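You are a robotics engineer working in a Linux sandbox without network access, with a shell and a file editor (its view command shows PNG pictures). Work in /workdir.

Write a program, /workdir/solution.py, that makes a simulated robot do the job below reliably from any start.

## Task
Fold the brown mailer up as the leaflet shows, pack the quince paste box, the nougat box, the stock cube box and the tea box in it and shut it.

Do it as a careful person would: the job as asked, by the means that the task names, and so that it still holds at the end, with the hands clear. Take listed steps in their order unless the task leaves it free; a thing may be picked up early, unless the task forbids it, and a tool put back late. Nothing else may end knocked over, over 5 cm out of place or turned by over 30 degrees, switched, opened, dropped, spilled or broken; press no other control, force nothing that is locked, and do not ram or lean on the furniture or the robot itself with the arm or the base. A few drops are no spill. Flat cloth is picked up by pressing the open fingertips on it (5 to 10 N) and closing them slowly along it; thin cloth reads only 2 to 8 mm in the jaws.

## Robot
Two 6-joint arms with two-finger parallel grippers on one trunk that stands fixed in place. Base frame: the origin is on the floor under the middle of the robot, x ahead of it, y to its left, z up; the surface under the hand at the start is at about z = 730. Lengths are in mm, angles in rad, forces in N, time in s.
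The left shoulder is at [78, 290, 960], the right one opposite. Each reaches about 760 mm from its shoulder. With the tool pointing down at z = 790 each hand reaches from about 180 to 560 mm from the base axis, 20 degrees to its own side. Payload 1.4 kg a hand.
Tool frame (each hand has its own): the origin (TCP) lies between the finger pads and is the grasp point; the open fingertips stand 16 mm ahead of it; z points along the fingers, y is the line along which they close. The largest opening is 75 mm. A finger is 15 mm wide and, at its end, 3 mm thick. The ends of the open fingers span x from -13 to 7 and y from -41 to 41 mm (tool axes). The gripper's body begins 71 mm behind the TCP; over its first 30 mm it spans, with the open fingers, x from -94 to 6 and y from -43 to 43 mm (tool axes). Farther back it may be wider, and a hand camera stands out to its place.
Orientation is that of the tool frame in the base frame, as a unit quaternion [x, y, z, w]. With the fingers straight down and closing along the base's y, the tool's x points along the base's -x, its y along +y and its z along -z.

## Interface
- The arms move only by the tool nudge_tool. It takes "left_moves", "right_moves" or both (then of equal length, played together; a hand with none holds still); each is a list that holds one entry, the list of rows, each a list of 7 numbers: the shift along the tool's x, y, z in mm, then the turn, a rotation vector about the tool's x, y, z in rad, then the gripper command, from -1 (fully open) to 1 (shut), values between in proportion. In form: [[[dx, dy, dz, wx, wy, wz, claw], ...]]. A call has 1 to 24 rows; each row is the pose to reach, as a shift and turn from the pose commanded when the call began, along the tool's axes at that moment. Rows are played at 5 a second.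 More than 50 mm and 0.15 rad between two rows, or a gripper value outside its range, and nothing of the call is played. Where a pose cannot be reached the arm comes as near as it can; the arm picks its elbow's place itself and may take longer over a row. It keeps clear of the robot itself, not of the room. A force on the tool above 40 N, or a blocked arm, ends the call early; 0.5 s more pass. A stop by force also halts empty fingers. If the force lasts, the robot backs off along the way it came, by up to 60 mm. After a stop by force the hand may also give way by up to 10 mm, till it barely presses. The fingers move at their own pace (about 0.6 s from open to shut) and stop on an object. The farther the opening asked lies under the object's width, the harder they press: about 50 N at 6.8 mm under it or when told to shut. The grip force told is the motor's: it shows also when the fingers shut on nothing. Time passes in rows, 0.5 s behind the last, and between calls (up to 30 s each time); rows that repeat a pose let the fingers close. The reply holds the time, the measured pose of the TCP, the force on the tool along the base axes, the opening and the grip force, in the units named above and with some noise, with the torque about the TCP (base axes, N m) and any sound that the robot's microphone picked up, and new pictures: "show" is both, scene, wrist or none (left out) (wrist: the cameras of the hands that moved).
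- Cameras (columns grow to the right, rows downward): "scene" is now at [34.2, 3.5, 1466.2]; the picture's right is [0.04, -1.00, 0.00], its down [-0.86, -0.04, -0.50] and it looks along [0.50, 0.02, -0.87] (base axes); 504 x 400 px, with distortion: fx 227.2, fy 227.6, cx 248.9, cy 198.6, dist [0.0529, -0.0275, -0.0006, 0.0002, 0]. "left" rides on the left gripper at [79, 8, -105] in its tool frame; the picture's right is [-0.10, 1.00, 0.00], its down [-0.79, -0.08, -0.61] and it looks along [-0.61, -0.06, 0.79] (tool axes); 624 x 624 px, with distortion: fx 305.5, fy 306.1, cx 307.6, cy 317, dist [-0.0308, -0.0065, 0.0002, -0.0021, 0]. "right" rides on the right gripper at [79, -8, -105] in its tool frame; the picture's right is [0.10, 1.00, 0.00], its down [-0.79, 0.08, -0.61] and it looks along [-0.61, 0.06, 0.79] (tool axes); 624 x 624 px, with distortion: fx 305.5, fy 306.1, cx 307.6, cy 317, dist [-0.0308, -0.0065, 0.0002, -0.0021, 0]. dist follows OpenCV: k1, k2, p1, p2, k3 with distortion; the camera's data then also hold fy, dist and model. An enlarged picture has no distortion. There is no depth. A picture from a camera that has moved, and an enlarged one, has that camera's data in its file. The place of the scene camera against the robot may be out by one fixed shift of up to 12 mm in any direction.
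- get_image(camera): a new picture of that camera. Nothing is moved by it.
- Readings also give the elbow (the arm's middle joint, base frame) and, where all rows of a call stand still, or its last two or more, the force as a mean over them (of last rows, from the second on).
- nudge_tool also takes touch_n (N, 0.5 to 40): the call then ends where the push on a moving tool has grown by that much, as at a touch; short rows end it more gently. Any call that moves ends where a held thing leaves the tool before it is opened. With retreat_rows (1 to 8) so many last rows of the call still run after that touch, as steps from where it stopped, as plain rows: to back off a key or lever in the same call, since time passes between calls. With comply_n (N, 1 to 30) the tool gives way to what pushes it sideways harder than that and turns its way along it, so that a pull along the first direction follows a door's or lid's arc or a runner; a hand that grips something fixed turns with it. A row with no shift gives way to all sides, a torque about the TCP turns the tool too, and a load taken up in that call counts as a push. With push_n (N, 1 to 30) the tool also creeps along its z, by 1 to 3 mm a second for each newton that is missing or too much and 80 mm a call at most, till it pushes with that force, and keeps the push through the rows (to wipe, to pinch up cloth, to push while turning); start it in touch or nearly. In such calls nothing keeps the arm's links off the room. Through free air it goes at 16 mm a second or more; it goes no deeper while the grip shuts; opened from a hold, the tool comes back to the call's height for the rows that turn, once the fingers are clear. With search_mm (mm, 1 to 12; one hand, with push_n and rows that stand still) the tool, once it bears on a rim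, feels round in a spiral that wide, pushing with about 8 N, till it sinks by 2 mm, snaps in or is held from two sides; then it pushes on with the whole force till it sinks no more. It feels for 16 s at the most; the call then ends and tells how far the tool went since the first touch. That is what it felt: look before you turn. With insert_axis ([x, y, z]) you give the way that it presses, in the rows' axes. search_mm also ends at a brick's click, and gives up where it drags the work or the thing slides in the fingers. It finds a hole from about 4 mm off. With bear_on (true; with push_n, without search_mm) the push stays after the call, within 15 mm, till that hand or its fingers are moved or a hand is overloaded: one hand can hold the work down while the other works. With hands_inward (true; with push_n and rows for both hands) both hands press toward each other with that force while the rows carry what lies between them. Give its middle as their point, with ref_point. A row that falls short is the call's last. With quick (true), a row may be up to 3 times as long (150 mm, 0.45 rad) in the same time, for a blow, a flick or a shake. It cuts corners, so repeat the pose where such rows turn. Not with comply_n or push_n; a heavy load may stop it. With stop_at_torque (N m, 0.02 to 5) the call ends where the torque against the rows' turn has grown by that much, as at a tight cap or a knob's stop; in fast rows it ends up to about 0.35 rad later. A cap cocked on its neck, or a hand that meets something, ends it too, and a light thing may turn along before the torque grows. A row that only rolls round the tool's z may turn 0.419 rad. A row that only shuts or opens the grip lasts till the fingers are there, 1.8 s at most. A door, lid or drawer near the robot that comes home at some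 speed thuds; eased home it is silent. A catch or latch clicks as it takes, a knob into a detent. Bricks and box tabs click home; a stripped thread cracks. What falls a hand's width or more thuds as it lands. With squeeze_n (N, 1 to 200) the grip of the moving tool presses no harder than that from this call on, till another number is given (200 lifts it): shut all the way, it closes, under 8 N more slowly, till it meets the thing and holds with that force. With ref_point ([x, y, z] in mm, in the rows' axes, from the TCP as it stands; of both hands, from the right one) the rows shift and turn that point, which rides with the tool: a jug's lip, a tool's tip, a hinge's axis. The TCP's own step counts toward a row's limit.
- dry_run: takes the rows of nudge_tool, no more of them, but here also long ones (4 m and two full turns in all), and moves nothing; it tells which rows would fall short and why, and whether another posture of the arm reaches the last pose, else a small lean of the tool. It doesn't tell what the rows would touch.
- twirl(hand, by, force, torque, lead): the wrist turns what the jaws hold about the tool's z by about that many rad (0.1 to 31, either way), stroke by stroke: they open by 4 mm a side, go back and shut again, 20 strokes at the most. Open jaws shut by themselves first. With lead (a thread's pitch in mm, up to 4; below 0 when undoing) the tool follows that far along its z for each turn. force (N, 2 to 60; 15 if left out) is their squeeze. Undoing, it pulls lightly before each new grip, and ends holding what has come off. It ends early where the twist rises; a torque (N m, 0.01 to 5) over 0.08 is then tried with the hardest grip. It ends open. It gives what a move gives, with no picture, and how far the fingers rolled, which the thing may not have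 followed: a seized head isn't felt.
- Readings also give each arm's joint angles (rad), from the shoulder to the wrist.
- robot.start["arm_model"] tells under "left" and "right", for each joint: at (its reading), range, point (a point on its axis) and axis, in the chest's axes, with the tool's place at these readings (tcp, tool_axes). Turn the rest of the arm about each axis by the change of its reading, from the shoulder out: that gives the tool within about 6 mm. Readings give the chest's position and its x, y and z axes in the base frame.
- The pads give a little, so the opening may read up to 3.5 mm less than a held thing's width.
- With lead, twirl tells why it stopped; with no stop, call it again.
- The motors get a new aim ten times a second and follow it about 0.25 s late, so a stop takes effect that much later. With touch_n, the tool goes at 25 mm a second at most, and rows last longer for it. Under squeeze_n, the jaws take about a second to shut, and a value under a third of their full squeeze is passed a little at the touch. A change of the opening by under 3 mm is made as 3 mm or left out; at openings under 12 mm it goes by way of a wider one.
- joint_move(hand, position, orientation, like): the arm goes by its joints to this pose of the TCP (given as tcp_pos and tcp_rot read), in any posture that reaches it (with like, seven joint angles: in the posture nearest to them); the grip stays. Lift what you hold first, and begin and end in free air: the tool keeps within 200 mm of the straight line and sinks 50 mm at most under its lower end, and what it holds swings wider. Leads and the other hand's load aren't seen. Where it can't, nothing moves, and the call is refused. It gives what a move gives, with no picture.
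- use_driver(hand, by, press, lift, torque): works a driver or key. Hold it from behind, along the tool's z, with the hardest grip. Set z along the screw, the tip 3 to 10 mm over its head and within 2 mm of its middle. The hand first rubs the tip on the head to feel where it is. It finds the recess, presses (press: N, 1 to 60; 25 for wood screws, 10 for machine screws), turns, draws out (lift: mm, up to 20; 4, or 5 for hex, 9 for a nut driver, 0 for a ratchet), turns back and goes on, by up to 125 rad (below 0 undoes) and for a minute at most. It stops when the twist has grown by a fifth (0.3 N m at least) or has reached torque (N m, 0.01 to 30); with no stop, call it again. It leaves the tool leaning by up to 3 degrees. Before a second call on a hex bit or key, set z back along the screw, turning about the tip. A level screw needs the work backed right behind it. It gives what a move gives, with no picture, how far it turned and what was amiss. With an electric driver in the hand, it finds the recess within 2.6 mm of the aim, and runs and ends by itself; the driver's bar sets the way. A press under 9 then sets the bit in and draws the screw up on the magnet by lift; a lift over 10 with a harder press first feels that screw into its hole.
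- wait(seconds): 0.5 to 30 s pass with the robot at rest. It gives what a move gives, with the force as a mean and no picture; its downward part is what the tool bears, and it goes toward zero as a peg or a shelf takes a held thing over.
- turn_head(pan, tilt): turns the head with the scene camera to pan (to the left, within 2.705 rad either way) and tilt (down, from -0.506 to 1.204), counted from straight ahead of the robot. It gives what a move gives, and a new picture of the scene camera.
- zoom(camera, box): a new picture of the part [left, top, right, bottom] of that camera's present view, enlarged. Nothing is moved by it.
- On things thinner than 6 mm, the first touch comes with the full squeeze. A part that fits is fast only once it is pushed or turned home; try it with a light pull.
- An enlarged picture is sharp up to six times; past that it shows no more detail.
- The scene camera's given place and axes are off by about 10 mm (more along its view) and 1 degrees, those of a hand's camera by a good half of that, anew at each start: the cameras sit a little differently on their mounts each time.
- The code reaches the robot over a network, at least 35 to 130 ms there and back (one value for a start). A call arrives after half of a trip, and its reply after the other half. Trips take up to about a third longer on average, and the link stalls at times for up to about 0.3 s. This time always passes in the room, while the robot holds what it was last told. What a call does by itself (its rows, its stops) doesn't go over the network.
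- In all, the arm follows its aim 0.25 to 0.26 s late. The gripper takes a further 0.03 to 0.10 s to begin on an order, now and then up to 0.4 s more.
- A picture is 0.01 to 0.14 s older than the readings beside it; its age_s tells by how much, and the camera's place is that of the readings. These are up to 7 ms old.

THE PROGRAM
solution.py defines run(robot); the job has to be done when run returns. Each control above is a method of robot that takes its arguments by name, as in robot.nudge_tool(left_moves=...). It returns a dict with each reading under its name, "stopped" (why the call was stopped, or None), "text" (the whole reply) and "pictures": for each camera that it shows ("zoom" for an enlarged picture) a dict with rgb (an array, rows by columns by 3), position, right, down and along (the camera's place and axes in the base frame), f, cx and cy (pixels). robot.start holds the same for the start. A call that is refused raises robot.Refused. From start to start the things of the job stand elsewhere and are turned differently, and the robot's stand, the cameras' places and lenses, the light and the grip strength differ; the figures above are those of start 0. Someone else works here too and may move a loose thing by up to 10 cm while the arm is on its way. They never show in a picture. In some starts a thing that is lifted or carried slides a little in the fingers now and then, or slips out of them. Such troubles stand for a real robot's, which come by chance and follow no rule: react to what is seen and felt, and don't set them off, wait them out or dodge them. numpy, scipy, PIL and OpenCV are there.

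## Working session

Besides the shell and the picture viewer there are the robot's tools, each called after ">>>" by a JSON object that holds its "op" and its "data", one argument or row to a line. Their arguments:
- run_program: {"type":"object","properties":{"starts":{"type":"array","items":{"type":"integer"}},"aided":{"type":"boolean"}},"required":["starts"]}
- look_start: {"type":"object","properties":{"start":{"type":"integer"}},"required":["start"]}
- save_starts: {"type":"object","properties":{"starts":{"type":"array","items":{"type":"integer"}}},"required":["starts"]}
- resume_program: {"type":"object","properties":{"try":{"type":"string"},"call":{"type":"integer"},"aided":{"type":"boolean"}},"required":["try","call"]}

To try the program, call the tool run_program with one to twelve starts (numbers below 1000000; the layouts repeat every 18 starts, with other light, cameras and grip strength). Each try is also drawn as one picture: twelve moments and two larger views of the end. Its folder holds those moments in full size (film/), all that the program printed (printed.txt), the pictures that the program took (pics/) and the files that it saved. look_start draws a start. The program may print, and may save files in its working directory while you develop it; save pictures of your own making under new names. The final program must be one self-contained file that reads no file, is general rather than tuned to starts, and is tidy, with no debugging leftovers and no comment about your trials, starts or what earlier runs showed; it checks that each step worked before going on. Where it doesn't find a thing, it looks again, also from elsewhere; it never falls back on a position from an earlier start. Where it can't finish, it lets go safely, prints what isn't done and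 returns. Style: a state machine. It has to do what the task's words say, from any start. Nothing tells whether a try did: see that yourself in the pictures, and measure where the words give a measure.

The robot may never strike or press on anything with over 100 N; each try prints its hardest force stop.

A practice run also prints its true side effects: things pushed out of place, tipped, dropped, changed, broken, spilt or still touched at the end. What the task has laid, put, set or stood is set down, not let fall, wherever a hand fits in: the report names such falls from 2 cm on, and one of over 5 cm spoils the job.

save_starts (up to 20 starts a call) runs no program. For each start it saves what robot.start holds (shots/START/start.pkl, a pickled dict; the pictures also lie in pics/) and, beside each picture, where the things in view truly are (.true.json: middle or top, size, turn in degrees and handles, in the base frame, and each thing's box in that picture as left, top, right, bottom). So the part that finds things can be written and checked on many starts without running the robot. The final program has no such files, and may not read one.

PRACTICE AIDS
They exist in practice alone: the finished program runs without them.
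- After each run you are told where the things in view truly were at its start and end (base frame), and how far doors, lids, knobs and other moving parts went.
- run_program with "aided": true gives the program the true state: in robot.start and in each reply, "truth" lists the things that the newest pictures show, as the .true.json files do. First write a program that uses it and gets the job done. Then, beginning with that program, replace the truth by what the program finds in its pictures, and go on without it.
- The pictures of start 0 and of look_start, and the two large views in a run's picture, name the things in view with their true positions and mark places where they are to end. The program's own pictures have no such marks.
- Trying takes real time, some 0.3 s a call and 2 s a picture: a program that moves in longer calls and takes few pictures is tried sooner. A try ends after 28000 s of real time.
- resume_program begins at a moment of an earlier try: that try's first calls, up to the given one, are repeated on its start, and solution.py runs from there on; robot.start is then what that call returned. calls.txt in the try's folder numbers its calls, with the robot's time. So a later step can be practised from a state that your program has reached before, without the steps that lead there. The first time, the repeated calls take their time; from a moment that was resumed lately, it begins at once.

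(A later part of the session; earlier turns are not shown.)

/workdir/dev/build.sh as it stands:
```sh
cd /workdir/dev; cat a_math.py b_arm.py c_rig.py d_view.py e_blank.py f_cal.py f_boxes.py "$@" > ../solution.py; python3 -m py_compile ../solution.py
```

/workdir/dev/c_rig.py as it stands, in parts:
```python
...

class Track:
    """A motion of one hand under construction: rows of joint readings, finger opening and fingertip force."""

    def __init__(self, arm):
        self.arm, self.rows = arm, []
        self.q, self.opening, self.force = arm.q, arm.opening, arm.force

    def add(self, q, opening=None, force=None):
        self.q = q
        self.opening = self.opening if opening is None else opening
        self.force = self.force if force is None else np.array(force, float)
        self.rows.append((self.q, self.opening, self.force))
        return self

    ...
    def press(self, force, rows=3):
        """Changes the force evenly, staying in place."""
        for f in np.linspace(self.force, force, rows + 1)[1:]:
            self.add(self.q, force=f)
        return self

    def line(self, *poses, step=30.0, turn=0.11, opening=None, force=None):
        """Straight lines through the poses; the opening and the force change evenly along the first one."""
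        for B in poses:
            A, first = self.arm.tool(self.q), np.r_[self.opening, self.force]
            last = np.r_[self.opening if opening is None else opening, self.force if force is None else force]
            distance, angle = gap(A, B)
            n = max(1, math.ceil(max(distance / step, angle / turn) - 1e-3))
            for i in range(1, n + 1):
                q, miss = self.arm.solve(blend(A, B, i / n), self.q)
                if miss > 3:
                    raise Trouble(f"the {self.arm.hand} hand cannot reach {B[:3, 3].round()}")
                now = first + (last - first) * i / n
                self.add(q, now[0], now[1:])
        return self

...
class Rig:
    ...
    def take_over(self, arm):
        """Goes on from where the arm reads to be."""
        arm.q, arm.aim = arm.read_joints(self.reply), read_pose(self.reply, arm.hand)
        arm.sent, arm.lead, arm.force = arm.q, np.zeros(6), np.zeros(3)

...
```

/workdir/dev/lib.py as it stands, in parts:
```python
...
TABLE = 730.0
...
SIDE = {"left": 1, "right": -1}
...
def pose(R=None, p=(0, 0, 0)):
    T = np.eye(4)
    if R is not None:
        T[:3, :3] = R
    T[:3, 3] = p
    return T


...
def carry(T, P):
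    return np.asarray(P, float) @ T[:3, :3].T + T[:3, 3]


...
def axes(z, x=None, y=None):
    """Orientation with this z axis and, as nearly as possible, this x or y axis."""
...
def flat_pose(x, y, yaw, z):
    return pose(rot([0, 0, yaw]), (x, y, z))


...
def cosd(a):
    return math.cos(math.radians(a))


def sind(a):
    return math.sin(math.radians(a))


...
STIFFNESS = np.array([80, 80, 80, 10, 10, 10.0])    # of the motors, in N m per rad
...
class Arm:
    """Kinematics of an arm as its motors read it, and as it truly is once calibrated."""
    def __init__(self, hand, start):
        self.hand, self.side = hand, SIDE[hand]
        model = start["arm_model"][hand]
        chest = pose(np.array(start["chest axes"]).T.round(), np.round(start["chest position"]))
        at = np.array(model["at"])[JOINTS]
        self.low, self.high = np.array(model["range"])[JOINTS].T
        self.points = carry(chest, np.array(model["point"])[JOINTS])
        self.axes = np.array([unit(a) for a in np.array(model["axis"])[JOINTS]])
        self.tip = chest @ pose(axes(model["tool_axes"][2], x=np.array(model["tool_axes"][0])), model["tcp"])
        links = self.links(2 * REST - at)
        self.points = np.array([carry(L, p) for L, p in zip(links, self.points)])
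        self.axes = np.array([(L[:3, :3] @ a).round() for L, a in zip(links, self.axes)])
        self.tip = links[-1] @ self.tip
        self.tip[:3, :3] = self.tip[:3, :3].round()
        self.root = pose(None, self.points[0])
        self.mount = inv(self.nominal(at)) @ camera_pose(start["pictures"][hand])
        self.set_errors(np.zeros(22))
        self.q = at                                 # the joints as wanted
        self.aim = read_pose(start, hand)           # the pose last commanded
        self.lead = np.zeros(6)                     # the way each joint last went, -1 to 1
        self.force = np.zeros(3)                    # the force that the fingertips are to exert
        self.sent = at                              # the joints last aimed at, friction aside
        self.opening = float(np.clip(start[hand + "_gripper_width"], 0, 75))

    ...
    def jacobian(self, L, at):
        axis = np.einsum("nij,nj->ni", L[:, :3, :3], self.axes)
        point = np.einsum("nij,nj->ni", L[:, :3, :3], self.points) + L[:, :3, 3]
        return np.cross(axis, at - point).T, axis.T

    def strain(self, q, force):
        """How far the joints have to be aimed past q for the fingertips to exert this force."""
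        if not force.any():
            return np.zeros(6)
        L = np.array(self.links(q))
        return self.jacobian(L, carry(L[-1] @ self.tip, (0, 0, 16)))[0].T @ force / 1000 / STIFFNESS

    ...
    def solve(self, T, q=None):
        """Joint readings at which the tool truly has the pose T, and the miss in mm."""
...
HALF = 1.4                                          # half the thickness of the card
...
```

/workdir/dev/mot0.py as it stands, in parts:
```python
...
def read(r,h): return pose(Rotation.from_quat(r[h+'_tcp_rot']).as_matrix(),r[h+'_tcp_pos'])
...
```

```bash
cd /workdir/dev; cat d_view.py e_blank.py f_cal.py g_job0.py z_dev.py
```

```text
# ---------------------------------------------------------------- pictures

TINTS = {"card": (0.20, 0.305), "quince paste box": (0.54, 0.13), "nougat box": (-0.16, -0.25),
         "stock cube box": (0.25, 1.0), "tea box": (-0.26, 0.32)}   # log red/green, log green/blue against the table


def project(lens, camera, P):
    X = (np.asarray(P, float) - camera[:3, 3]) @ camera[:3, :3]
    z = np.maximum(X[..., 2], 5)
    x, y = X[..., 0] / z, X[..., 1] / z
    if lens.get("dist") is not None:
        k1, k2, p1, p2, k3 = lens["dist"]
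        r = np.minimum(x * x + y * y, 2.5)
        g = 1 + r * (k1 + r * (k2 + r * k3))
        x, y = x * g + 2 * p1 * x * y + p2 * (r + 2 * x * x), y * g + p1 * (r + 2 * y * y) + 2 * p2 * x * y
    return np.stack([x * lens["f"] + lens["cx"], y * lens.get("fy", lens["f"]) + lens["cy"]], -1)


def sample(image, xy):
    return map_coordinates(image, [xy[..., 1], xy[..., 0]], order=1, mode="nearest")


class View:
    """A picture with the true pose of its camera."""

    def __init__(self, picture, camera):
        self.lens = {k: picture[k] for k in ("f", "fy", "cx", "cy", "dist") if k in picture}
        self.rgb, self.camera = picture["rgb"], camera
        self.height, self.width = self.rgb.shape[:2]
        smooth = cv2.GaussianBlur(self.rgb.astype("f4"), (0, 0), 0.7)
        self.grey, self.warmth = smooth.mean(2), smooth[..., 0] - smooth[..., 2]
        logs = np.log(smooth + 4)
        self.chroma = logs[..., :2] - logs[..., 1:]
        self.white = None

    def project(self, P, camera=None):
        return project(self.lens, self.camera if camera is None else camera, P)

    def inside(self, xy, border=3):
        x, y = xy[..., 0], xy[..., 1]
        return (x > border) & (x < self.width - 1 - border) & (y > border) & (y < self.height - 1 - border)

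    def balance(self):
        """The tint of the table: that of the commonest colourless, not too dark pixels."""
        if self.white is None:
            chroma = self.chroma[::3, ::3][self.grey[::3, ::3] > 0.6 * np.median(self.grey)]
            chroma = chroma[chroma.sum(1) < np.percentile(chroma.sum(1), 8) + 0.25]
            self.white = np.median(chroma, 0)
        return self.white

    def likeness(self, tint):
        """Per pixel, 1 for this tint and 0 for colourless or other tints."""
        tint, chroma = np.array(tint, "f4"), self.chroma - self.balance()
        size = np.linalg.norm(tint)
        along = chroma @ tint / size ** 2
        across = np.abs(chroma[..., 0] * tint[1] - chroma[..., 1] * tint[0]) / size
        return (np.clip((along - 0.35) / 0.3, 0, 1) * np.clip((2.1 - along) / 0.3, 0, 1)
                * np.clip((0.10 + 0.12 * size - across) / 0.05, 0, 1)).astype("f4")

    def from_above(self, image, x, y, z):
        """The image laid on a level plane; rows follow x and columns y."""
        X, Y = np.meshgrid(x, y, indexing="ij")
        xy = self.project(np.stack([X, Y, np.full(X.shape, z)], -1)).astype("f4")
        return cv2.remap(image, xy[..., 0], xy[..., 1], cv2.INTER_LINEAR)


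# ---------------------------------------------------------------- the mailer

HALF = 1.4                                          # half the thickness of the card


def mirror(points, u=1, v=1):
    return [(a * u, b * v) for a, b in points]


def make_panels():
    """name: (parent, point on the crease, crease axis, outline), with u to the right and v toward the lid."""
    ear = [(95, 59.5), (143.5, 59.5), (147.2, 63.2), (147.2, 95.2), (122.3, 109.3), (95, 110.8)]
    wing = [(87.5, 116.5), (95.5, 117.8), (103.3, 121.5), (109.8, 126.8), (119.5, 137.4), (127.5, 149),
            (135.2, 163.6), (135.2, 200.5), (87.5, 216.8)]
    tuck = [(82.5, 223.3), (82.5, 253), (81.2, 260.5), (75.2, 269), (68.4, 273), (60, 274.6)]
    front = [(95, -56.5), (95, -112.9), (10.8, -112.9), (8.8, -106.8), (4, -102.5)]
    outer = [(98.2, 56.5), (104, 57.9), (155.4, 57.9)]
    top = [(155.4, 53.6), (162.2, 53.6)]
    inner = [(162.2, 53.6), (217, 50.6), (217, 40.3), (219.9, 38), (219.9, 20.5), (217, 18.3)]
    panels = {
        "base": (None, None, None, [(-98.2, -56.5), (98.2, -56.5), (98.2, 56.5), (-98.2, 56.5)]),
        "front": ("base", (0, -56.5), (-1, 0), front + mirror(front, -1)[::-1]),
        "back": ("base", (0, 56.5), (1, 0), [(-95, 56.5), (95, 56.5), (95, 113.8), (-95, 113.8)]),
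        "lid": ("back", (0, 113.8), (1, 0), [(-87.5, 113.8), (87.5, 113.8), (87.5, 223.3), (-87.5, 223.3)]),
        "tuck": ("lid", (0, 223.3), (1, 0), tuck + mirror(tuck, -1)[::-1])}
    for hand, side in SIDE.items():
        s = -side
        panels[hand + " front ear"] = ("front", (95 * s, 0), (0, -s), mirror(ear, s, -1))
        panels[hand + " back ear"] = ("back", (95 * s, 0), (0, -s), mirror(ear, s))
        panels[hand + " wing"] = ("lid", (87.1 * s, 0), (0, -s), mirror(wing, s))
        parent = "base"
        for name, half in ((" outer", outer), (" top", top), (" inner", inner)):
            panels[hand + name] = (parent, (half[0][0] * s, 0), (0, -s), mirror(half, s) + mirror(half, s, -1)[::-1])
            parent = hand + name
    return panels


PANELS = make_panels()


def panel_poses(base, angles):
    """For each panel, the transform from the flat blank to the room; angles in degrees."""
    poses = {"base": base}
    for name, (parent, point, axis, _) in PANELS.items():
        if parent:
            fold = hinge(np.r_[point, 0.0], np.r_[axis, 0.0], math.radians(angles.get(name, 0)))
            poses[name] = poses[parent] @ fold
    return poses


def blank_mask(points_per_mm, centre, size, yaw=0.0):
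    """The flat blank turned by yaw about a point of it that lies mid-picture; rows follow x."""
    mask = np.zeros((size, size), "u1")
    for _, _, _, outline in PANELS.values():
        xy = (np.array(outline) - centre) @ rot([0, 0, yaw])[:2, :2].T * points_per_mm + size // 2
        cv2.fillPoly(mask, [xy[:, ::-1].round().astype("i4")], 1)
    return mask


def make_rim():
    """Points on the flat blank's rim, with their outward directions."""
    mask, points, normals = blank_mask(4, (0, 0), 2400), [], []
    for _, _, _, outline in PANELS.values():
        for a, b in zip(np.array(outline, float), np.roll(outline, -1, 0)):
            length = np.linalg.norm(b - a)
            if length < 5:
                continue
            t, count = (b - a) / length, int(length / 4)
            for n in (np.array([t[1], -t[0]]), np.array([-t[1], t[0]])):
                for f in (np.arange(count) + 0.5) / count:
                    p = a + t * (1.5 + f * (length - 3))
                    card = [mask[tuple(((p + n * d) * 4 + 1200).astype(int))] for d in (-1, 1, 2, 4, 6, 8)]
                    if card[0] and not any(card[1:]):
                        points.append([*p, HALF])
                        normals.append([*n, 0])
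    return np.array(points), np.array(normals)


RIM, RIM_OUT = make_rim()
BLANK_MIDDLE = np.array([0.0, 60.0])


def find_rim(view, camera, base, reach):
    """Where the flat blank's rim shows within reach pixels of its expected place."""
    P, N = carry(base, RIM), RIM_OUT @ base[:3, :3].T
    at = view.project(P, camera)
    t = view.project(P + np.cross(N, UP), camera) - at
    n = np.c_[t[:, 1], -t[:, 0]] / (np.linalg.norm(t, axis=1)[:, None] + 1e-9)
    n *= np.sign(((view.project(P + N, camera) - at) * n).sum(1))[:, None]
    s = np.arange(-reach - 3, reach + 3.01, 0.5)
    profile = sample(view.warmth, at[:, None] + s[None, :, None] * n[:, None])
    fall, s = profile[:, :-4] - profile[:, 4:], s[2:-2]
    k = np.argmax((fall * (1 - 0.3 * (s / (reach + 2)) ** 2))[:, 4:-4], 1) + 4
    i, around = np.arange(len(at)), np.arange(-4, 5)
    weight = np.clip(fall[i[:, None], k[:, None] + around] - 0.4 * fall[i, k][:, None], 1e-6, None)
    edge = at + (s[k] + (weight * around * 0.5).sum(1) / weight.sum(1))[:, None] * n
    card, beside = sample(view.grey, edge - 3 * n), sample(view.grey, edge + 3 * n)
    good = view.inside(edge) & (fall[i, k] > 0.1 * card + 3) & (beside > 0.55 * card)
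    good &= (P - camera[:3, 3]) @ camera[:3, 2] > 20
    return RIM[good], edge[good], n[good]


def rim_misses(view, camera, base, rim):
    points, edge, n = rim
    return ((view.project(carry(base, points), camera) - edge) * n).sum(1)


def fit_rim(view, model, spread, reaches):
    """Fits model(x) -> (camera, base) to the rim; x is expected within spread of zero. Gives x and the rim found."""
    x = np.zeros(len(spread))
    for reach in reaches:
        rim = find_rim(view, *model(x), reach)
        if len(rim[0]) < 25:
            return x, tuple(part[:0] for part in rim)
        x = least_squares(lambda x: np.r_[rim_misses(view, *model(x), rim), x / spread * reach / 8], x,
                          loss="cauchy", f_scale=reach / 6, x_scale=spread).x
    good = np.abs(rim_misses(view, *model(x), rim)) < 1
    return x, tuple(part[good] for part in rim)


def spot_blank(view):
    """The rough pose of the flat blank, searched for over the whole table, and how well it matches."""
    x, y = np.arange(-200, 1100, 5.0), np.arange(-900, 900, 5.0)
    card = view.from_above(view.likeness(TINTS["card"]), x, y, TABLE + 2 * HALF)
    best = (-1e9,)
    for yaw in np.radians(np.arange(0, 360, 4)):
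        mask = blank_mask(0.2, BLANK_MIDDLE, 111, yaw)
        pattern = (2.0 * mask - cv2.dilate(mask, np.ones((11, 11), "u1"))).astype("f4")
        _, score, _, (j, i) = cv2.minMaxLoc(cv2.matchTemplate(card, pattern, cv2.TM_CCORR))
        best = max(best, (score / mask.sum(), x[i + 55], y[j + 55], yaw))
    return flat_pose(*best[1:], TABLE + HALF) @ pose(None, (*-BLANK_MIDDLE, 0)), best[0]


def moved(base, x):
    return base @ flat_pose(*x, 0)


def fit_blank(view, base, reaches=(14, 8, 4, 3)):
    """The exact pose of the flat blank near this one, and the share of its rim that was seen there."""
    x, rim = fit_rim(view, lambda x: (view.camera, moved(base, x)), np.array([30, 30, 0.2]), reaches)
    return moved(base, x), len(rim[0]) / len(RIM)


# ---------------------------------------------------------------- calibration on the flat blank

ERROR_SPREAD = np.r_[15, 15, 8, np.radians([0.7, 1.2, 1.2]), np.radians([1.5, 1.5, 3, 1.5]),
                     2, 2, 2, np.radians([0.7, 0.7, 2.5]), 5, 5, 9, np.radians([0.5, 0.5, 0.5])]
OPEN_TIPS = np.array([[5.0, -38.8, 16.0], [5.0, 38.8, 16.0]])


def settle_eye(view, base):
    """The scene camera's pose and the blank's that agree with the picture and with the table's height."""
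    spread = np.r_[8, 8, 14, np.radians([0.8, 0.8, 0.8]), 60, 60, 0.5]
    x, rim = fit_rim(view, lambda x: (view.camera @ twist(x[:6]), moved(base, x[6:])), spread, (16, 10, 6, 4, 3, 3))
    return view.camera @ twist(x[:6]), moved(base, x[6:]), len(rim[0]) / len(RIM)


def find_tips(arm, views):
    """The pixels of the two open fingertips, which stay dark in all of a hand's pictures."""
    brightest = np.max([v.grey for v in views], 0)
    tips = []
    for guess in project(views[0].lens, arm.mount, OPEN_TIPS):
        x, y = (guess - 25).round().astype(int)
        window = cv2.resize(brightest[y:y + 50, x:x + 50], None, fx=4, fy=4, interpolation=cv2.INTER_CUBIC)
        dark = np.percentile(window, 5)
        _, labels, stats, _ = cv2.connectedComponentsWithStats((window < dark + 0.35 * (np.median(window) - dark)).astype("u1"))
        rows, columns = np.nonzero(labels == 1 + np.argmax(stats[1:, cv2.CC_STAT_AREA]))
        top = rows < rows.min() + 8
        tips.append(np.array([x, y]) + (np.array([columns[top].mean(), rows.min()]) + 0.5) / 4 - 0.5)
    return np.array(tips)


def calibrate(arm, views):
    """Fits the arm's errors to hand pictures of the flat blank; each view has its joints and the blank's pose."""
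    tips, used = find_tips(arm, views), []

    def misses(x):
        arm.set_errors(x)
        parts = [rim_misses(v, arm.tool(v.joints) @ arm.lens, v.base, v.rim) * 6 / math.sqrt(len(v.rim[0])) for v in used]
        tip_miss = project(views[0].lens, arm.lens, OPEN_TIPS) - tips
        return np.concatenate([*parts, tip_miss.ravel() * 3, x / ERROR_SPREAD])

    spread = np.r_[15, 15, 15, 0.06, 0.06, 0.06]
    for _ in range(2):
        for view in views:
            if view in used:
                continue
            camera = arm.tool(view.joints) @ arm.lens
            reaches = (20, 12, 8, 4, 3) if len(used) > 1 else (50, 35, 25, 15, 8, 4, 3)
            view.rim = fit_rim(view, lambda x: (camera @ twist(x), view.base), spread, reaches)[1]
            if len(view.rim[0]) > 90:
                used.append(view)
                arm.set_errors(least_squares(misses, arm.errors, x_scale=ERROR_SPREAD, max_nfev=6).x)
    worst = max((np.std(rim_misses(v, arm.tool(v.joints) @ arm.lens, v.base, v.rim)) for v in used), default=9)
    return len(used), worst


def tilted(azimuth, tilt, roll=0.0):
    """Tool leaning from straight down toward the azimuth (degrees), then rolled about its own z."""
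    return rot(np.array([sind(azimuth), -cosd(azimuth), 0]) * math.radians(tilt)) @ DOWN @ rot([0, 0, math.radians(roll)])


class Job:
    def __init__(self, robot):
        self.rig = Rig(robot)
        self.base = None

    def park_pose(self, hand):
        return pose(DOWN, (290, 470 * SIDE[hand], 960))

    def park(self, *hands):
        self.rig.play(*[self.rig.track(h).swing(self.park_pose(h), 75) for h in hands or SIDE])

    def survey(self):
        rig = self.rig
        self.park()
        view = rig.look([(150, -650, TABLE), (150, 650, TABLE), (800, -650, TABLE), (800, 650, TABLE)])
        base, score = spot_blank(view)
        view = rig.look(carry(base, RIM), 40)
        rig.eye, self.base, share = settle_eye(view, base)
        print('blank', self.base[:3, 3], math.degrees(yaw_of(self.base)), score, share)

    def calibrate(self):
        rig = self.rig
        x, y = carry(self.base, (*BLANK_MIDDLE, 0))[:2]
        x = min(x, 440)
        for hand, s in SIDE.items():
            views = []
            for dx, dy, z, azimuth, tilt, roll in ((-120, 60, 900, 0, 0, 0), (-30, 170, 850, 0, 0, 85), (-70, 190, 810, -90, 50, 0),
                                                   (-160, 40, 820, -20, 45, 70), (-60, -60, 830, -90, 15, -60),
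                                                   (-140, 0, 820, 0, 35, -50), (-30, 60, 840, -150, 25, 10),
                                                   (-90, 20, 800, 0, 0, 20)):
                try:
                    track = rig.track(hand).swing(pose(tilted(s * azimuth, tilt, s * roll), (max(x + dx, 310), y + s * dy, z)))
                except Trouble as e:
                    print(e)
                    continue
                balls = [track.arm.balls(q, 75) for q, _, _ in track.rows]
                if min(body_room(b) for b in balls) < 25 or min((b[:, 2] - b[:, 3]).min() for b in balls) < TABLE + 35:
                    print('skip', dx, dy); continue
                rig.play(track.hold(2), show="wrist")
                views.append(rig.hand_view(hand))
                views[-1].base = self.base
                keep(views[-1].rgb, hand); print(rig.lag(hand), end='')
            self.park(hand)
            print(hand, calibrate(rig.arms[hand], views), [len(v.rim[0]) for v in views])

    def at(self, u, v, w):
        return carry(self.base, (u, v, w - HALF))

    def way(self, u, v, w):
        return self.base[:3, :3] @ np.array([u, v, w], float)

    def grip(self, R, point, place):
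        """The tool pose with orientation R that puts this point of the tool at the place."""
        return pose(R, place - R @ np.array(point, float))

# ================================================================ development harness
import pickle, time, os
from PIL import Image
np.set_printoptions(precision=1, suppress=True, linewidth=190)
SHORT = {'front wall':'front','back wall':'back','lid':'lid','tuck flap':'tuck'}
for _h in SIDE:
    SHORT.update({_h+' outer wall':_h+' outer',_h+' wall top':_h+' top',_h+' inner wall':_h+' inner',_h+' lid wing':_h+' wing',_h+' front ear':_h+' front ear',_h+' back ear':_h+' back ear'})
def abbr(n): return n.replace('left ','L').replace('right ','R').replace('front ear','fe').replace('back ear','be')
class Counted:
    def __init__(s, robot, n=0):
        s.r = robot; s.n = n; s.start = robot.start; s.Refused = robot.Refused; s.ang = {}; s.truth = {}; s.last = robot.start
    def __getattr__(s, name):
        f = getattr(s.r, name)
        def g(**k):
            s.n += 1
            r = f(**k)
            if r.get('truth') and r.get('pictures'): s.last = r
            ex = [l for l in r['text'].split('\n') if not l.startswith(('left_','right_','time','chest','head','left joints','right joints')) and l.strip() and name!='dry_run']
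            if ex and name not in ('zoom','get_image'): print('   <%d>'%s.n, ' | '.join(ex)[:300])
            return r
        return g
def truth(reply):
    th = {t['name']: t for t in reply.get('truth', [])}
    return th, {SHORT[n[13:]]: t['now'] for n, t in th.items() if 'now' in t}
def say(rig, tag=''):
    th, ang = truth(rig.robot.last); m = th.get('brown mailer', {})
    print(f'[{rig.robot.n}] {tag}', m.get('centre'), m.get('yaw'), m.get('tilt'), ' '.join(f'{abbr(n)}={a:.0f}' for n, a in sorted(ang.items()) if abs(a) > 1.2))
def sketch(view, im, base=None, ang={}, col=(0,255,255)):
    for n, T in panel_poses(base, ang).items():
        P = np.array(PANELS[n][3], float); P = np.c_[P, np.zeros(len(P))]
        cv2.polylines(im, [np.round(view.project(carry(T, P)) * 8).astype('i4')], True, col, 1, cv2.LINE_AA, 3)
SHOTS = []
def keep(im, tag):
    im = (255 * (im / 255.) ** .75).astype('u1'); cv2.putText(im, tag, (4, 16), 0, .55, (255, 255, 0), 2); SHOTS.append(cv2.resize(im, (int(400*im.shape[1]/im.shape[0]),400), interpolation=cv2.INTER_AREA))
def snap(rig, tag, P, margin=120):
    v = rig.look(np.array(P, float), margin); keep(v.rgb, f'{rig.robot.n} {tag}'); say(rig, tag); return v
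def wsnap(rig, hand, tag):
    r = rig.robot.get_image(camera=hand); keep(r['pictures'][hand]['rgb'][60:460,60:564], f'{rig.robot.n} {tag} {hand}'); say(rig, tag)
def sheets(per=12, cols=4):
    for k in range(0, len(SHOTS), per):
        S = [cv2.resize(s, (440, 350), interpolation=cv2.INTER_AREA) for s in SHOTS[k:k + per]]; S += [S[0] * 0] * (-len(S) % cols)
        Image.fromarray(np.vstack([np.hstack(S[i:i + cols]) for i in range(0, len(S), cols)])).save(f'sheet{k // per}.png')
def checkpoint(job, name):
    r = job.rig.robot; job.rig.robot = None; rep = job.rig.reply
    job.rig.reply = {k: v for k, v in rep.items() if k != 'pictures'}
    def plain(o): return dict(o.__dict__)
    st = dict(job=dict(plain(job), rig=None), rig=dict(plain(job.rig), arms=None), arms={h: plain(a) for h, a in job.rig.arms.items()}, n=r.n)
    pickle.dump(st, open(f'ck_{name}.pkl', 'wb')); job.rig.robot = r; job.rig.reply = rep; print(f'CHECKPOINT {name} call {r.n}')
def restore(cls, robot, path):
    st = pickle.load(open(path, 'rb'))
    def mk(c, d): o = c.__new__(c); o.__dict__.update(d); return o
    job = mk(cls, st['job']); job.rig = mk(Rig, st['rig']); job.rig.arms = {h: mk(Arm, d) for h, d in st['arms'].items()}
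    for a in job.rig.arms.values():
        a.__dict__.setdefault('force', np.zeros(3)); a.__dict__.setdefault('sent', a.q)
    job.rig.robot = Counted(robot, st['n']); return job
def wzoom(rig, hand, tag, P, half=60):
    arm = rig.arms[hand]; lens = {k: v for k, v in dict(f=305.5, cx=307.6, cy=317).items()}
    c = project(lens, rig.where(hand) @ arm.lens, np.array(P, float))
    r = rig.robot.zoom(camera=hand, box=[int(c[0] - half), int(c[1] - half * .8), int(c[0] + half), int(c[1] + half * .8)])
    keep(r['pictures']['zoom']['rgb'], f'{rig.robot.n} {tag}')
def tell(job, hand, tag, pic=1, P=((0, 200, 20), (0, -100, 20), (0, 60, 200)), point=(0, 0, 16), margin=60):
    rig = job.rig; B = job.base[:3, :3]
    p = carry(inv(job.base) @ rig.where(hand), point) + [0, 0, HALF]
    print(tag, 'tip', p.round(), 'lag', (rig.lag(hand) @ B).round(), 'F', (np.array(rig.reply[hand + '_contact_force']) @ B).round(), end=' ')
    v = rig.look(np.array([job.at(*p) for p in P]), margin); say(rig)
    if pic: keep(v.rgb, f'{rig.robot.n} {tag}')
    return v
```

```bash
cd /workdir/dev; cat y_prim.py y_shift.py f_boxes.py; for i in 9 16 17 18; do echo "#### x$i"; cat x$i.py; done; ls ../ ../start0 ../start0/pics ../shots/11
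```

```text
def pin(job, hand, u, v, azimuth, pitch, xdir, N, H=0):
    rig, at, way = job.rig, job.at, job.way
    R = axes(way(cosd(azimuth) * cosd(pitch), sind(azimuth) * cosd(pitch), -sind(pitch)), x=way(*xdir))
    P = lambda w: job.grip(R, (0, 0, 16), at(u, v, w))
    rig.play(rig.track(hand).swing(P(70), 0).line(P(12), step=15).hold(1).line(P(4), step=3).press(way(H * cosd(azimuth), H * sind(azimuth), -N)).hold(1))
def unpin(job, hand, back=(0, 0, 70)):
    rig = job.rig; T = rig.arms[hand].tool()
    rig.play(rig.track(hand).press((0, 0, 0)).line(shifted(T, UP * 10), shifted(T, job.way(*back))))
def pry(job, hand, e, out, xdir, radius, H, V, angles, a=80, W=50):
    rig, at, way = job.rig, job.at, job.way; out = np.array(out, float)
    R = axes(way(*(-out * cosd(a)), -sind(a)), x=way(*xdir)); low = -np.sign(R[2, 1]); pt = (0, low * W / 2, 16)
    tip = lambda d, w: job.grip(R, pt, at(*(e + out * d), w + 3 * cosd(a)))
    rig.play(rig.track(hand).swing(tip(10, 50), W).line(tip(6, 7), step=12).line(tip(6, 1), step=3).hold(1).line(tip(-9, 1), step=3).hold(1))
    rig.play(rig.track(hand).line(tip(-4, 1), force=way(*(-out * 4), -1)).press(way(*(-out * H), -1), 3).hold(1))
    view = [(*e, 0), (*(e - out * 100), 30)]
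    tell(job, hand, 'load', 0, view, pt)
    arc = lambda th, sink=5: tip((radius - sink) * cosd(th) - radius, 1 + (radius - sink) * sind(th))
    for th in angles:
        f = V * min(1, th / 14)
        rig.play(rig.track(hand).line(arc(th), step=3, force=way(*(-out * (H * cosd(th) + f * sind(th))), f * cosd(th) - H * sind(th))))
        tell(job, hand, f'pry{th}', th == angles[-1], view, pt)
    rig.play(rig.track(hand).press((0, 0, 0), 3).line(arc(th, -15), tip(20, radius), tip(20, 90), step=10)); tell(job, hand, 'rel', 1, view, pt)
def lift_lid(job, hand, xdir, H=10, a=80, W=50, top=105):
    rig, at, way = job.rig, job.at, job.way
    R = axes(way(0, -cosd(a), -sind(a)), x=way(*xdir)); low = -np.sign(R[2, 1]); pt = (0, low * W / 2, 16)
    tip = lambda v, w: job.grip(R, pt, at(0, v, w + 3 * cosd(a)))
    t = rig.track(hand).swing(tip(285, 50), W).line(tip(281, 7), step=12).line(tip(281, 1), step=3).hold(1).line(tip(266, 1), step=3).hold(1)
    t.line(tip(271, 1), force=way(0, -4, -1)).press(way(0, -H, -1), 2).hold(1)
    for h in np.arange(7, top + 1, 7):
        v = 271 - h * h / 330; c = unit([v - 85, h])
        t.line(tip(v, h), force=way(0, -H * c[0] - 1.5 * c[1], 1.5 * c[0] - H * c[1]))
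    rig.play(t); tell(job, hand, 'top', 1, point=pt)
    rig.play(rig.track(hand).press((0, 0, 0), 3).line(tip(275, top + 5), tip(330, top + 5), step=10)); tell(job, hand, 'rel', 1, point=pt)
def lift_base(job, hand, xdir, H=10, V=2, a=80, W=50, top=70, u=35):
    rig, at, way = job.rig, job.at, job.way
    R = axes(way(0, cosd(a), -sind(a)), x=way(*xdir)); low = -np.sign(R[2, 1]); pt = (0, low * W / 2, 16)
    tip = lambda v, w: job.grip(R, pt, at(u, v, w + 3 * cosd(a)))
    t = rig.track(hand).swing(tip(-123, 50), W).line(tip(-119, 7), step=12).line(tip(-119, 1), step=3).hold(1).line(tip(-104, 1), step=3).hold(1)
    t.line(tip(-109, 1), force=way(0, 4, -1)).press(way(0, H, -1), 2).hold(1)
    arc = lambda th, r=165: tip(56.5 - r * cosd(th), 1 + r * sind(th))
    for th in np.arange(2.5, top + 1, 2.5):
        f = V * min(1, th / 15)
        t.line(arc(th), force=way(0, H * cosd(th) + f * sind(th), f * cosd(th) - H * sind(th)))
        if th % 10 == 0: rig.play(t); tell(job, hand, f'lift{th}', th in (30, 70), point=pt); t = rig.track(hand)
    rig.play(rig.track(hand).line(arc(top - 15), force=way(0, 5 * cosd(top - 15), -5 * sind(top - 15)), step=10).line(arc(top - 30, 170), force=(0, 0, 0), step=10).line(arc(top - 30, 240))); tell(job, hand, 'rel', 1, point=pt)
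def shift(job, hand, su, sv, goal, N=3.0, W=14, tilt=9, flip=1, lean=1):
    rig = job.rig
    base = job.base
    R = axes(np.array([lean * su * sind(tilt), 0, -cosd(tilt)]), x=np.array([0, -flip, 0.]))
    low = -np.sign(R[2, 1]); key = (0, low * (W / 2 + 1.4), 16)
    local = lambda du, w: job.grip(R, key, np.array([su * 91.7 + du, sv * 29.5, w - HALF]))
    rig.play(rig.track(hand).swing(base @ local(0, 50), W).line(base @ local(0, 10), step=12).hold(2))
    rig.play(rig.track(hand).line(base @ local(0, 1), step=3).press((0, 0, -N), 2).line(base @ local(-6, 1), base @ local(6, 1), base @ local(0, 1), step=3).hold(2))
    mid = pose(None, (*BLANK_MIDDLE, 0))
    d, a = gap(base @ mid, goal @ mid); n = int(max(d, a * 120) / 6) + 1
    P = [blend(base @ mid, goal @ mid, i / n) @ inv(mid) @ local(0, 1) for i in range(n + 1)]
    t = rig.track(hand)
    for A, B in zip(P, P[1:]):
        t.line(B, force=0.5 * N * unit(carry(B, key) - carry(A, key)) - N * UP)
    rig.play(t.hold(2))
    rig.play(rig.track(hand).press((0, 0, 0), 2).line(goal @ local(0, 60), step=15)); job.park(hand)
    view = snap(rig, 'after', carry(goal, RIM), 60)
    b, score = spot_blank(view); job.base, share = fit_blank(view, b)
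    print('goal', goal[:2, 3], math.degrees(yaw_of(goal)), 'got', job.base[:2, 3], math.degrees(yaw_of(job.base)), share)


# ---------------------------------------------------------------- the small boxes

BOXES = {"quince paste box": (80, 52, 19), "tea box": (72, 54, 19), "nougat box": (110, 36, 18), "stock cube box": (74, 50, 18)}


def spot_box(view, name):
    """Roughly where a box of that colour lies, or None."""
    x, y = np.arange(100, 900, 4.0), np.arange(-700, 700, 4.0)
    share = cv2.blur(view.from_above(view.likeness(TINTS[name]), x, y, TABLE + 12), (9, 9))
    _, best, _, (j, i) = cv2.minMaxLoc(share)
    return np.array([x[i], y[j], TABLE]) if best > 0.3 else None


def fit_box(view, name, near):
    """The pose of the middle of the box that lies flat on the level of this point, close to it, or None."""
    length, width, height = BOXES[name]
    x, y, top = near[0] + np.arange(-110, 110.0), near[1] + np.arange(-110, 110.0), near[2] + height
    mask = (view.from_above(view.likeness(TINTS[name]), x, y, top) > 0.5).astype("u1")
    mask = cv2.morphologyEx(cv2.morphologyEx(mask, cv2.MORPH_OPEN, np.ones((3, 3))), cv2.MORPH_CLOSE, np.ones((11, 11)))
    outlines = cv2.findContours(mask, cv2.RETR_EXTERNAL, cv2.CHAIN_APPROX_SIMPLE)[0]
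    if not outlines:
        return None
    hull = cv2.convexHull(max(outlines, key=cv2.contourArea))[:, 0, ::-1] + np.array([x[0], y[0]])
    eye = view.camera[:3, 3]
    flank = (eye[:2] - hull.mean(0)) * height / (eye[2] - near[2])       # where the foot shows, from the top
    best = (np.inf,)
    for yaw in np.radians(np.arange(0, 180, 0.5)):
        R = rot([0, 0, yaw])[:2, :2]
        local, lean = hull @ R, flank @ R
        low, high = local.min(0) - lean.clip(None, 0), local.max(0) - lean.clip(0)
        best = min(best, (np.abs(high - low + 1 - (length, width)).sum() + np.prod(high - low) / 50, yaw, *R @ (low + high) / 2, *high - low + 1))
    _, yaw, cx, cy, *size = best
    if np.abs(np.subtract(size, (length, width))).max() > 7:
        return None
    return flat_pose(cx, cy, yaw, near[2] + height / 2)
#### x9
def run(robot):
    job = restore(Job, robot, '/workdir/runs/008_start11/ck_cal.pkl'); rig = job.rig
    try:
        at, way = job.at, job.way
        R = axes(way(0.6, -0.1, -1), x=way(0, -1, 0))
        pin = lambda w: job.grip(R, (0, 0, 16), at(-45, -50, w))
        rig.play(rig.track('left').swing(pin(60), 0).line(pin(12), step=15).hold(2))
        rig.play(rig.track('left').line(pin(3), step=3).press((0,0,-18)).hold(2)); print(rig.lag('left'), rig.reply['left_contact_force'])
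        a, W, H = 72, 60, 5
        e, out, xdir = ((147.2, -80), np.array([1., 0]), (0, -1, 0))
        R = axes(way(*(-out * cosd(a)), -sind(a)), x=way(*xdir)); low = -np.sign(R[2, 1])
        tip = lambda d, w: job.grip(R, (0, low * (W / 2), 16), at(*(e + out * d), w + 3 * cosd(a)))
        push = lambda h, up: way(*(-out * h), up)
        arc = lambda th, r: (-52.2 + r * cosd(th), r * sind(th))
        def go(tag, *P, step=3, pic=False, F=None, rows=0, hold=2):
            t = rig.track('right').line(*[tip(*p) for p in P], step=step, force=None if rows else F)
            if rows: t.press(F, rows)
            rig.play(t.hold(hold))
            T = inv(job.base) @ rig.where('right'); p = carry(T, (0, low * (W / 2), 16)) + [0, 0, HALF]; f = np.array(rig.reply['right_contact_force']) @ job.base[:3,:3]
            print(tag, 'd,w', np.array([(p[:2] - e) @ out, p[2] - 3 * cosd(a)]), 'H,V', np.array([f[:2] @ out, f[2]]), end=' ')
            snap(rig, f'{tag}', at(110, -80, 20), 60)
            if not pic: SHOTS.pop()
        rig.play(rig.track('right').swing(tip(10, 40), W))
        go('above', (6, 7), step=12)
        go('down', (6, 0))
        go('butt', (-7, 0))
        go('load', (-1, 0), F=push(H, -2), step=2)
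        go('up', F=push(H, 1.0), rows=2, hold=0)
        go('up', arc(10, 51), arc(20, 51), arc(30, 50), hold=0, pic=True)
        go('in', (-20, 15), F=push(0, 0), pic=True)
        go('45', (-35, 8), pic=True)
        go('rel', (5, 3))
        go('60', (-20, 3), (-46, 8), pic=True)
        go('rel', (5, 3), pic=True)
        go('75', (-20, 3), (-48, 12), (-47, 30), pic=True)
        go('rel', (5, 8), pic=True)
        rig.reply = rig.robot.wait(seconds=30); snap(rig, 'wait', at(110, -80, 20), 60); SHOTS.pop()
        rig.play(rig.track('right').line(tip(25, 10), tip(25, 70)).hold(4, 0)); W = 0; a = 82
        R = axes(way(-0.15, 0, -1), x=way(0, -1, 0))
        go('pre', (15, 70), (15, 6), step=15)
        go('pre', (-20, 6), (-35, 20), step=5)
        for th in (90, 105, 120, 135, 150, 170):
            go(f'{th}', (-30, 15), *[arc(t - 6, 38) for t in np.linspace(70, th, 6)], step=6, pic=True)
            go('rel', arc(90, 40), (-10, 15), step=8)
        rig.reply = rig.robot.wait(seconds=10); snap(rig, 'wait', at(110, -80, 20), 60)
        for k in range(3):
            rig.reply = rig.robot.wait(seconds=30); snap(rig, 'wait', at(110, -80, 20), 60); SHOTS.pop()
    finally:
        sheets()
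#### x16
def grasps(arm, box, places):
    for tilt in (0, 10, -10, 20, -20, 30, -30, 40, -40, 50, -50):
        for flip in (0, np.pi):
            G = pose(rot([0, math.radians(tilt), 0]) @ rot([0, 0, flip]) @ DOWN, (0, 0, 0))
            G[:3, 3] = (0, 0, -5 + 6 * abs(sind(tilt))) - G[:3, 2] * 16 + G[:3, 2] * np.array([1,1,0]) * 6
            for P in places:
                q, miss = arm.solve(box @ G)
                if miss < 1 and all(arm.solve(shifted(B @ G, UP * h))[1] < 1 for B, h in ((box, 45), (P, 0), (P, 45))):
                    yield G, P
def run(robot):
    job = restore(Job, robot, '/workdir/runs/008_start11/ck_cal.pkl'); rig = job.rig
    try:
        view = rig.look([(150, -650, TABLE), (150, 650, TABLE), (800, -650, TABLE), (800, 650, TABLE)]); keep(view.rgb, 'all')
        for name, hand, x in (('nougat box', 'right', 330), ('tea box', 'right', 470), ('stock cube box', 'left', 330), ('quince paste box', 'left', 470)):
            near = spot_box(view, name); v = rig.look(near, 75); keep(v.rgb, name)
            box = fit_box(v, name, near); print(name, box[:3, 3], math.degrees(yaw_of(box)))
            G, P = next(grasps(rig.arms[hand], box, [flat_pose(x, SIDE[hand] * 430, a, box[2, 3]) for a in (0, np.pi)]))
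            A, B = box @ G, P @ G
            rig.play(rig.track(hand).swing(shifted(A, UP * 45), 75).line(A, step=12).hold(1).hold(4, BOXES[name][1] - 8))
            print(rig.reply[hand + '_gripper_width'], rig.reply[hand + '_finger_force'])
            rig.play(rig.track(hand).line(shifted(A, UP * 35), step=15).swing(shifted(B, UP * 35)).line(B, step=10).hold(2).hold(3, 75).line(shifted(B, UP * 45)))
            job.park(hand)
        P = lambda x, y, psi: flat_pose(x, y, math.radians(psi - 90), TABLE + HALF)
        shift(job, 'left', -1, 1, P(390, 80, -95))
        checkpoint(job, 'side')
    finally:
        sheets()
#### x17
def run(robot):
    job = restore(Job, robot, '/workdir/runs/028_start11/ck_under.pkl'); rig = job.rig
    try:
        at, way = job.at, job.way
        def under(th, r=45, p=None):
            p = np.clip(th - 30, 28, 75) if p is None else p
            return job.grip(axes(way(0, -cosd(p), -sind(p)), x=way(1, 0, 0)), (0, 0, 16), at(0, 56.5 + r * cosd(th) + 4.4 * sind(th), HALF + r * sind(th) - 4.4 * cosd(th)))
        start = lambda v, w: job.grip(axes(way(0, -cosd(28), -sind(28)), x=way(1, 0, 0)), (0, 0, 16), at(0, v, w))
        for v, w in ((200, 8), (160, 9), (130, 10), (104, 10)):
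            rig.play(rig.track('right').line(start(v, w), step=15, force=way(0, -1, 1.5)).hold(1)); tell(job, 'right', f'v{v}')
        for th in (30, 45, 60, 75, 90, 105, 120, 135):
            rig.play(rig.track('right').line(under(th), step=6, force=5 * way(0, -sind(th), cosd(th))).hold(1)); tell(job, 'right', f'th{th}', th in (45, 75, 105, 135))
        checkpoint(job, '135')
        T = rig.arms['left'].tool()
        rig.play(rig.track('left').press((0, 0, 0)).line(shifted(T, way(0, -10, 12)), shifted(T, way(0, -170, 60)))); job.park('left')
        for th in (145, 155, 160):
            rig.play(rig.track('right').line(under(th), step=6, force=5 * way(0, -sind(th), cosd(th))).hold(1)); tell(job, 'right', f'th{th}', th == 160)
        for th, f in ((145, 3), (130, 2), (110, 1), (90, 0), (70, 0)):
            rig.play(rig.track('right').line(under(th), step=6, force=f * way(0, -sind(th), cosd(th))).hold(1)); tell(job, 'right', f'th{th}', th in (130, 70))
    finally:
        sheets()
#### x18
def run(robot):
    job = restore(Job, robot, '/workdir/runs/025_start11/ck_side.pkl'); rig = job.rig
    try:
        at, way = job.at, job.way
        pin(job, 'right', 35, 78, -90, 45, (1, 0, 0), 20, 4)
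        lift_base(job, 'left', (1, 0, 0))
        unpin(job, 'right', (0, 120, 150)); job.park('right'); tell(job, 'right', 'free')
        checkpoint(job, 'vee')
        def P(th, p):
            return job.grip(axes(way(0, cosd(p), -sind(p)), x=way(1, 0, 0)), (0, 0, 16), at(0, 56.5 - 90 * cosd(th), 3 + 90 * sind(th)))
        rig.play(rig.track('left').line(shifted(P(60, 80), UP * 90), opening=0).line(P(55, 80)))
        for th, p in ((35, 75), (20, 60), (10, 50), (1, 40)):
            rig.play(rig.track('left').line(P(th, p), step=8).hold(1)); tell(job, 'left', f'tip{th}', th in (20, 1))
        rig.play(rig.track('left').press(way(0, 4, -18)).hold(1))
        def polar(th, r, p=None):
            p = np.clip(th - 30, 28, 70) if p is None else p
            return job.grip(axes(way(-0.25 * cosd(p), -cosd(p), -sind(p)), x=way(1, 0, 0)), (0, 0, 16), at(0, 56.5 + r * cosd(th), HALF + r * sind(th)))
        rig.play(rig.track('right').swing(polar(12, 240, 25), 0).line(polar(8, 140, 24), polar(16, 50, 22), step=15).hold(1)); tell(job, 'right', 'in')
        r = 46
        for th, p in ((35, 20), (50, 22), (70, 35), (90, 50), (110, 65), (124, 70)):
            rig.play(rig.track('right').line(polar(th, r, p), step=6, force=5 * way(0, -sind(th), cosd(th))).hold(1)); tell(job, 'right', f'th{th}', th in (50, 124))
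        unpin(job, 'left', (0, -170, 40)); job.park('left')
        for th, f in ((130, 6), (136, 9), (140, 13)):
            rig.play(rig.track('right').line(polar(th, r), step=12, force=f * way(0, -sind(th + 10), cosd(th + 10))).hold(1)); tell(job, 'right', f'th{th}', th == 140)
        for th, f in ((120, 2), (100, 0), (60, 0)):
            rig.play(rig.track('right').line(polar(th, r, 55 if th > 70 else 40), step=12, force=f * way(0, -sind(th), cosd(th))).hold(1)); tell(job, 'right', f'th{th}', th in (60,))
        rig.play(rig.track('right').line(polar(45, 130, 60), polar(65, 290, 80)))
        checkpoint(job, 'back')
    finally:
        sheets()
../:
__pycache__
dev
pics
runs
shots
solution.py
start0

../shots/11:
pics
start.pkl

../start0:
pics

../start0/pics:
000_left.json
000_left.png
000_right.json
000_right.png
000_scene.json
000_scene.png
```

View /workdir/start0/pics/000_scene.png

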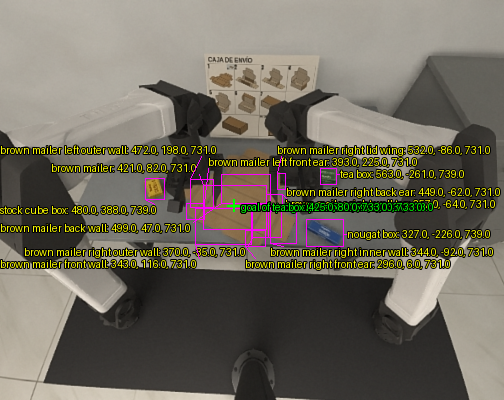

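```bash
cd /workdir/dev; python3 - <<'E'
import re
s=open('b_arm.py').read()
s=s.replace('''self.force = np.zeros(3)                    # the force that the fingertips are to exert''','''self.force = np.zeros(6)                    # the force and moment that the fingertips are to exert''')
s=s.replace('''        return self.jacobian(L, carry(L[-1] @ self.tip, (0, 0, 16)))[0].T @ force / 1000 / STIFFNESS''','''        return np.vstack(self.jacobian(L, carry(L[-1] @ self.tip, (0, 0, 16)))).T @ force / 1000 / STIFFNESS''')
s=s.replace('exert this force."""','exert this force (N) and moment (N mm)."""')
open('b_arm.py','w').write(s)
s=open('c_rig.py').read()
s=s.replace('''class Track:''','''def wrench(force):
    """A force, with or without a moment, as six numbers."""
    return np.r_[force, np.zeros(6 - len(force))]


class Track:''')
s=s.replace("else np.array(force, float)","else wrench(force)").replace("np.linspace(self.force, force, rows + 1)","np.linspace(self.force, wrench(force), rows + 1)")
s=s.replace("self.force if force is None else force]","self.force if force is None else wrench(force)]").replace("arm.q, np.zeros(6), np.zeros(3)","arm.q, np.zeros(6), np.zeros(6)")
open('c_rig.py','w').write(s)
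s=open('z_dev.py').read()
s=s.replace("a.__dict__.setdefault('force', np.zeros(3));","a.force = wrench(a.__dict__.get('force', np.zeros(3)));")
open('z_dev.py','w').write(s)
E
cat > mklib.sh <<'E'
cd /workdir/dev; cat a_math.py b_arm.py c_rig.py d_view.py e_blank.py f_cal.py f_boxes.py > lib.py
E
sh mklib.sh
cat > r1.py <<'E'
from lib import *
import pickle
np.set_printoptions(precision=1, suppress=True, linewidth=190)
st=pickle.load(open('/workdir/shots/11/start.pkl','rb')); A={h:Arm(h,st) for h in SIDE}
print(np.degrees(A['left'].low),np.degrees(A['left'].high))
def G(base,be,al,lean=0,u=0):
    at=lambda u,v,w: carry(base,(u,v,w-HALF)); way=lambda *a: base[:3,:3]@np.array(a,float)
    d=np.array([0,-cosd(al),sind(al)]); P=np.array([u,56.5-113*cosd(be),HALF+113*sind(be)])+24*d
    R=axes(way(*(-d*cosd(lean)-np.array([sind(lean),0,0]))),x=way(1,0,0))
    return pose(R,at(*P)-16*R[:,2])
for lean in (0,20):
  for x in (380,430,480,530):
    for y,psi in ((75,-90),(130,-90),(130,-110),(130,-70),(180,-90)):
        base=flat_pose(x,y,math.radians(psi-90),TABLE+HALF)
        out=[]
        for be,al in ((20,20),(60,60),(100,100),(120,120),(138,138),(138,120),(138,105),(0,60),(0,90),(0,112)):
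            q,m=A['left'].solve(G(base,be,al,lean)); out.append(f'{m:4.0f}')
        way=lambda *a: base[:3,:3]@np.array(a,float)
        R=axes(way(0,-cosd(38),-sind(38)),x=way(1,0,0)); q,m=A['right'].solve(pose(R,carry(base,(0,78,2))-16*R[:,2]))
        print(lean,x,y,psi,*out,'pin',round(m))
E
python3 r1.py
```

```text
[-148.  -88.    2.  -88.    2. -118.] [173. 118. 175.  88. 178. 118.]
0 380 75 -90    0    0   38  113  155  103   60    0    0    0 pin 0
0 380 130 -90    0    0    0  113  156  103   95    0    0    0 pin 0
0 380 130 -110   68    0    0   38  139  106    0    0    0    0 pin 0
0 380 130 -70    0    0    0  126  166  113   65    0    0    0 pin 0
0 380 180 -90    0    0    0  148  159   85    0    0    0    0 pin 0
0 430 75 -90    0    0   56  104  151  101   62    0    0    0 pin 0
0 430 130 -90    0    0   55  102  144   94   55    0    0    0 pin 0
0 430 130 -110  165    0    0   60  122   67    0    0    0    0 pin 0
0 430 130 -70    0    0   53  115  163  109   65    0    0    0 pin 0
0 430 180 -90    0    0    0   99  141   91   27    0    0    0 pin 0
0 480 75 -90    0    0   57  107  157  112   78    0    0   12 pin 0
0 480 130 -90    0    0   53   95  141   94   59    0    0    0 pin 0
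0 480 130 -110  112    0   42   70  106   65   36    0    0    0 pin 0
0 480 130 -70    0    0   61  117  170  120   80    0    0    0 pin 45
0 480 180 -90   35    0   34   89  130   84   50    0    0    0 pin 0
0 530 75 -90    0    0   74  125  173  135  108    0    8   34 pin 0
0 530 130 -90   40    0   58  103  150  109   81    0    0   19 pin 0
0 530 130 -110  123   41   42   65   99   65   45   32   15   13 pin 0
0 530 130 -70    0    0   72  133  188  144  112    0    0   35 pin 90
0 530 180 -90   80    0   50   89  132   91   62    0    0    7 pin 15
20 380 75 -90    0    0    0   68  122   64    0    0    0    0 pin 0
20 380 130 -90    0    0    0    5  120   44    0    0    0    0 pin 0
20 380 130 -110    0    0    0    0   13    0    0    0    0    0 pin 0
20 380 130 -70    0    0    0   96  144   86   29    0    0    0 pin 0
20 380 180 -90    0    0    0    0   99    0    0    0    0    0 pin 0
20 430 75 -90    0    0    0   59  112   59   17    0    0    0 pin 0
20 430 130 -90    0    0    0   27  101   42    0    0    0    0 pin 0
20 430 130 -110    0    0    0    0   36    0    0    0    0    0 pin 0
20 430 130 -70    0    0    0   83  135   78   30    0    0    0 pin 0
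20 430 180 -90    0    0    0    0   92    0    0    0    0    0 pin 0
20 480 75 -90    0    0    0   61  116   71   43    0    0    0 pin 0
20 480 130 -90    0    0    0   41   93   44   12    0    0    0 pin 0
20 480 130 -110    0    0    0    0   24    0    0    0    0    0 pin 0
20 480 130 -70    0    0    8   80  139   87   49    0    0    0 pin 45
20 480 180 -90    0    0    0   31   77   23    0    0    0    0 pin 0
20 530 75 -90    0    0   34   84  134  100   81    0    0    0 pin 0
20 530 130 -90    0    0    6   54  102   67   47    0    0    0 pin 0
20 530 130 -110   26    0    0    0   30    3    0    0    0    0 pin 0
20 530 130 -70    0    0   33   99  157  115   87    0    0    0 pin 90
20 530 180 -90    0    0    0   31   78   41   18    0    0    0 pin 15
```

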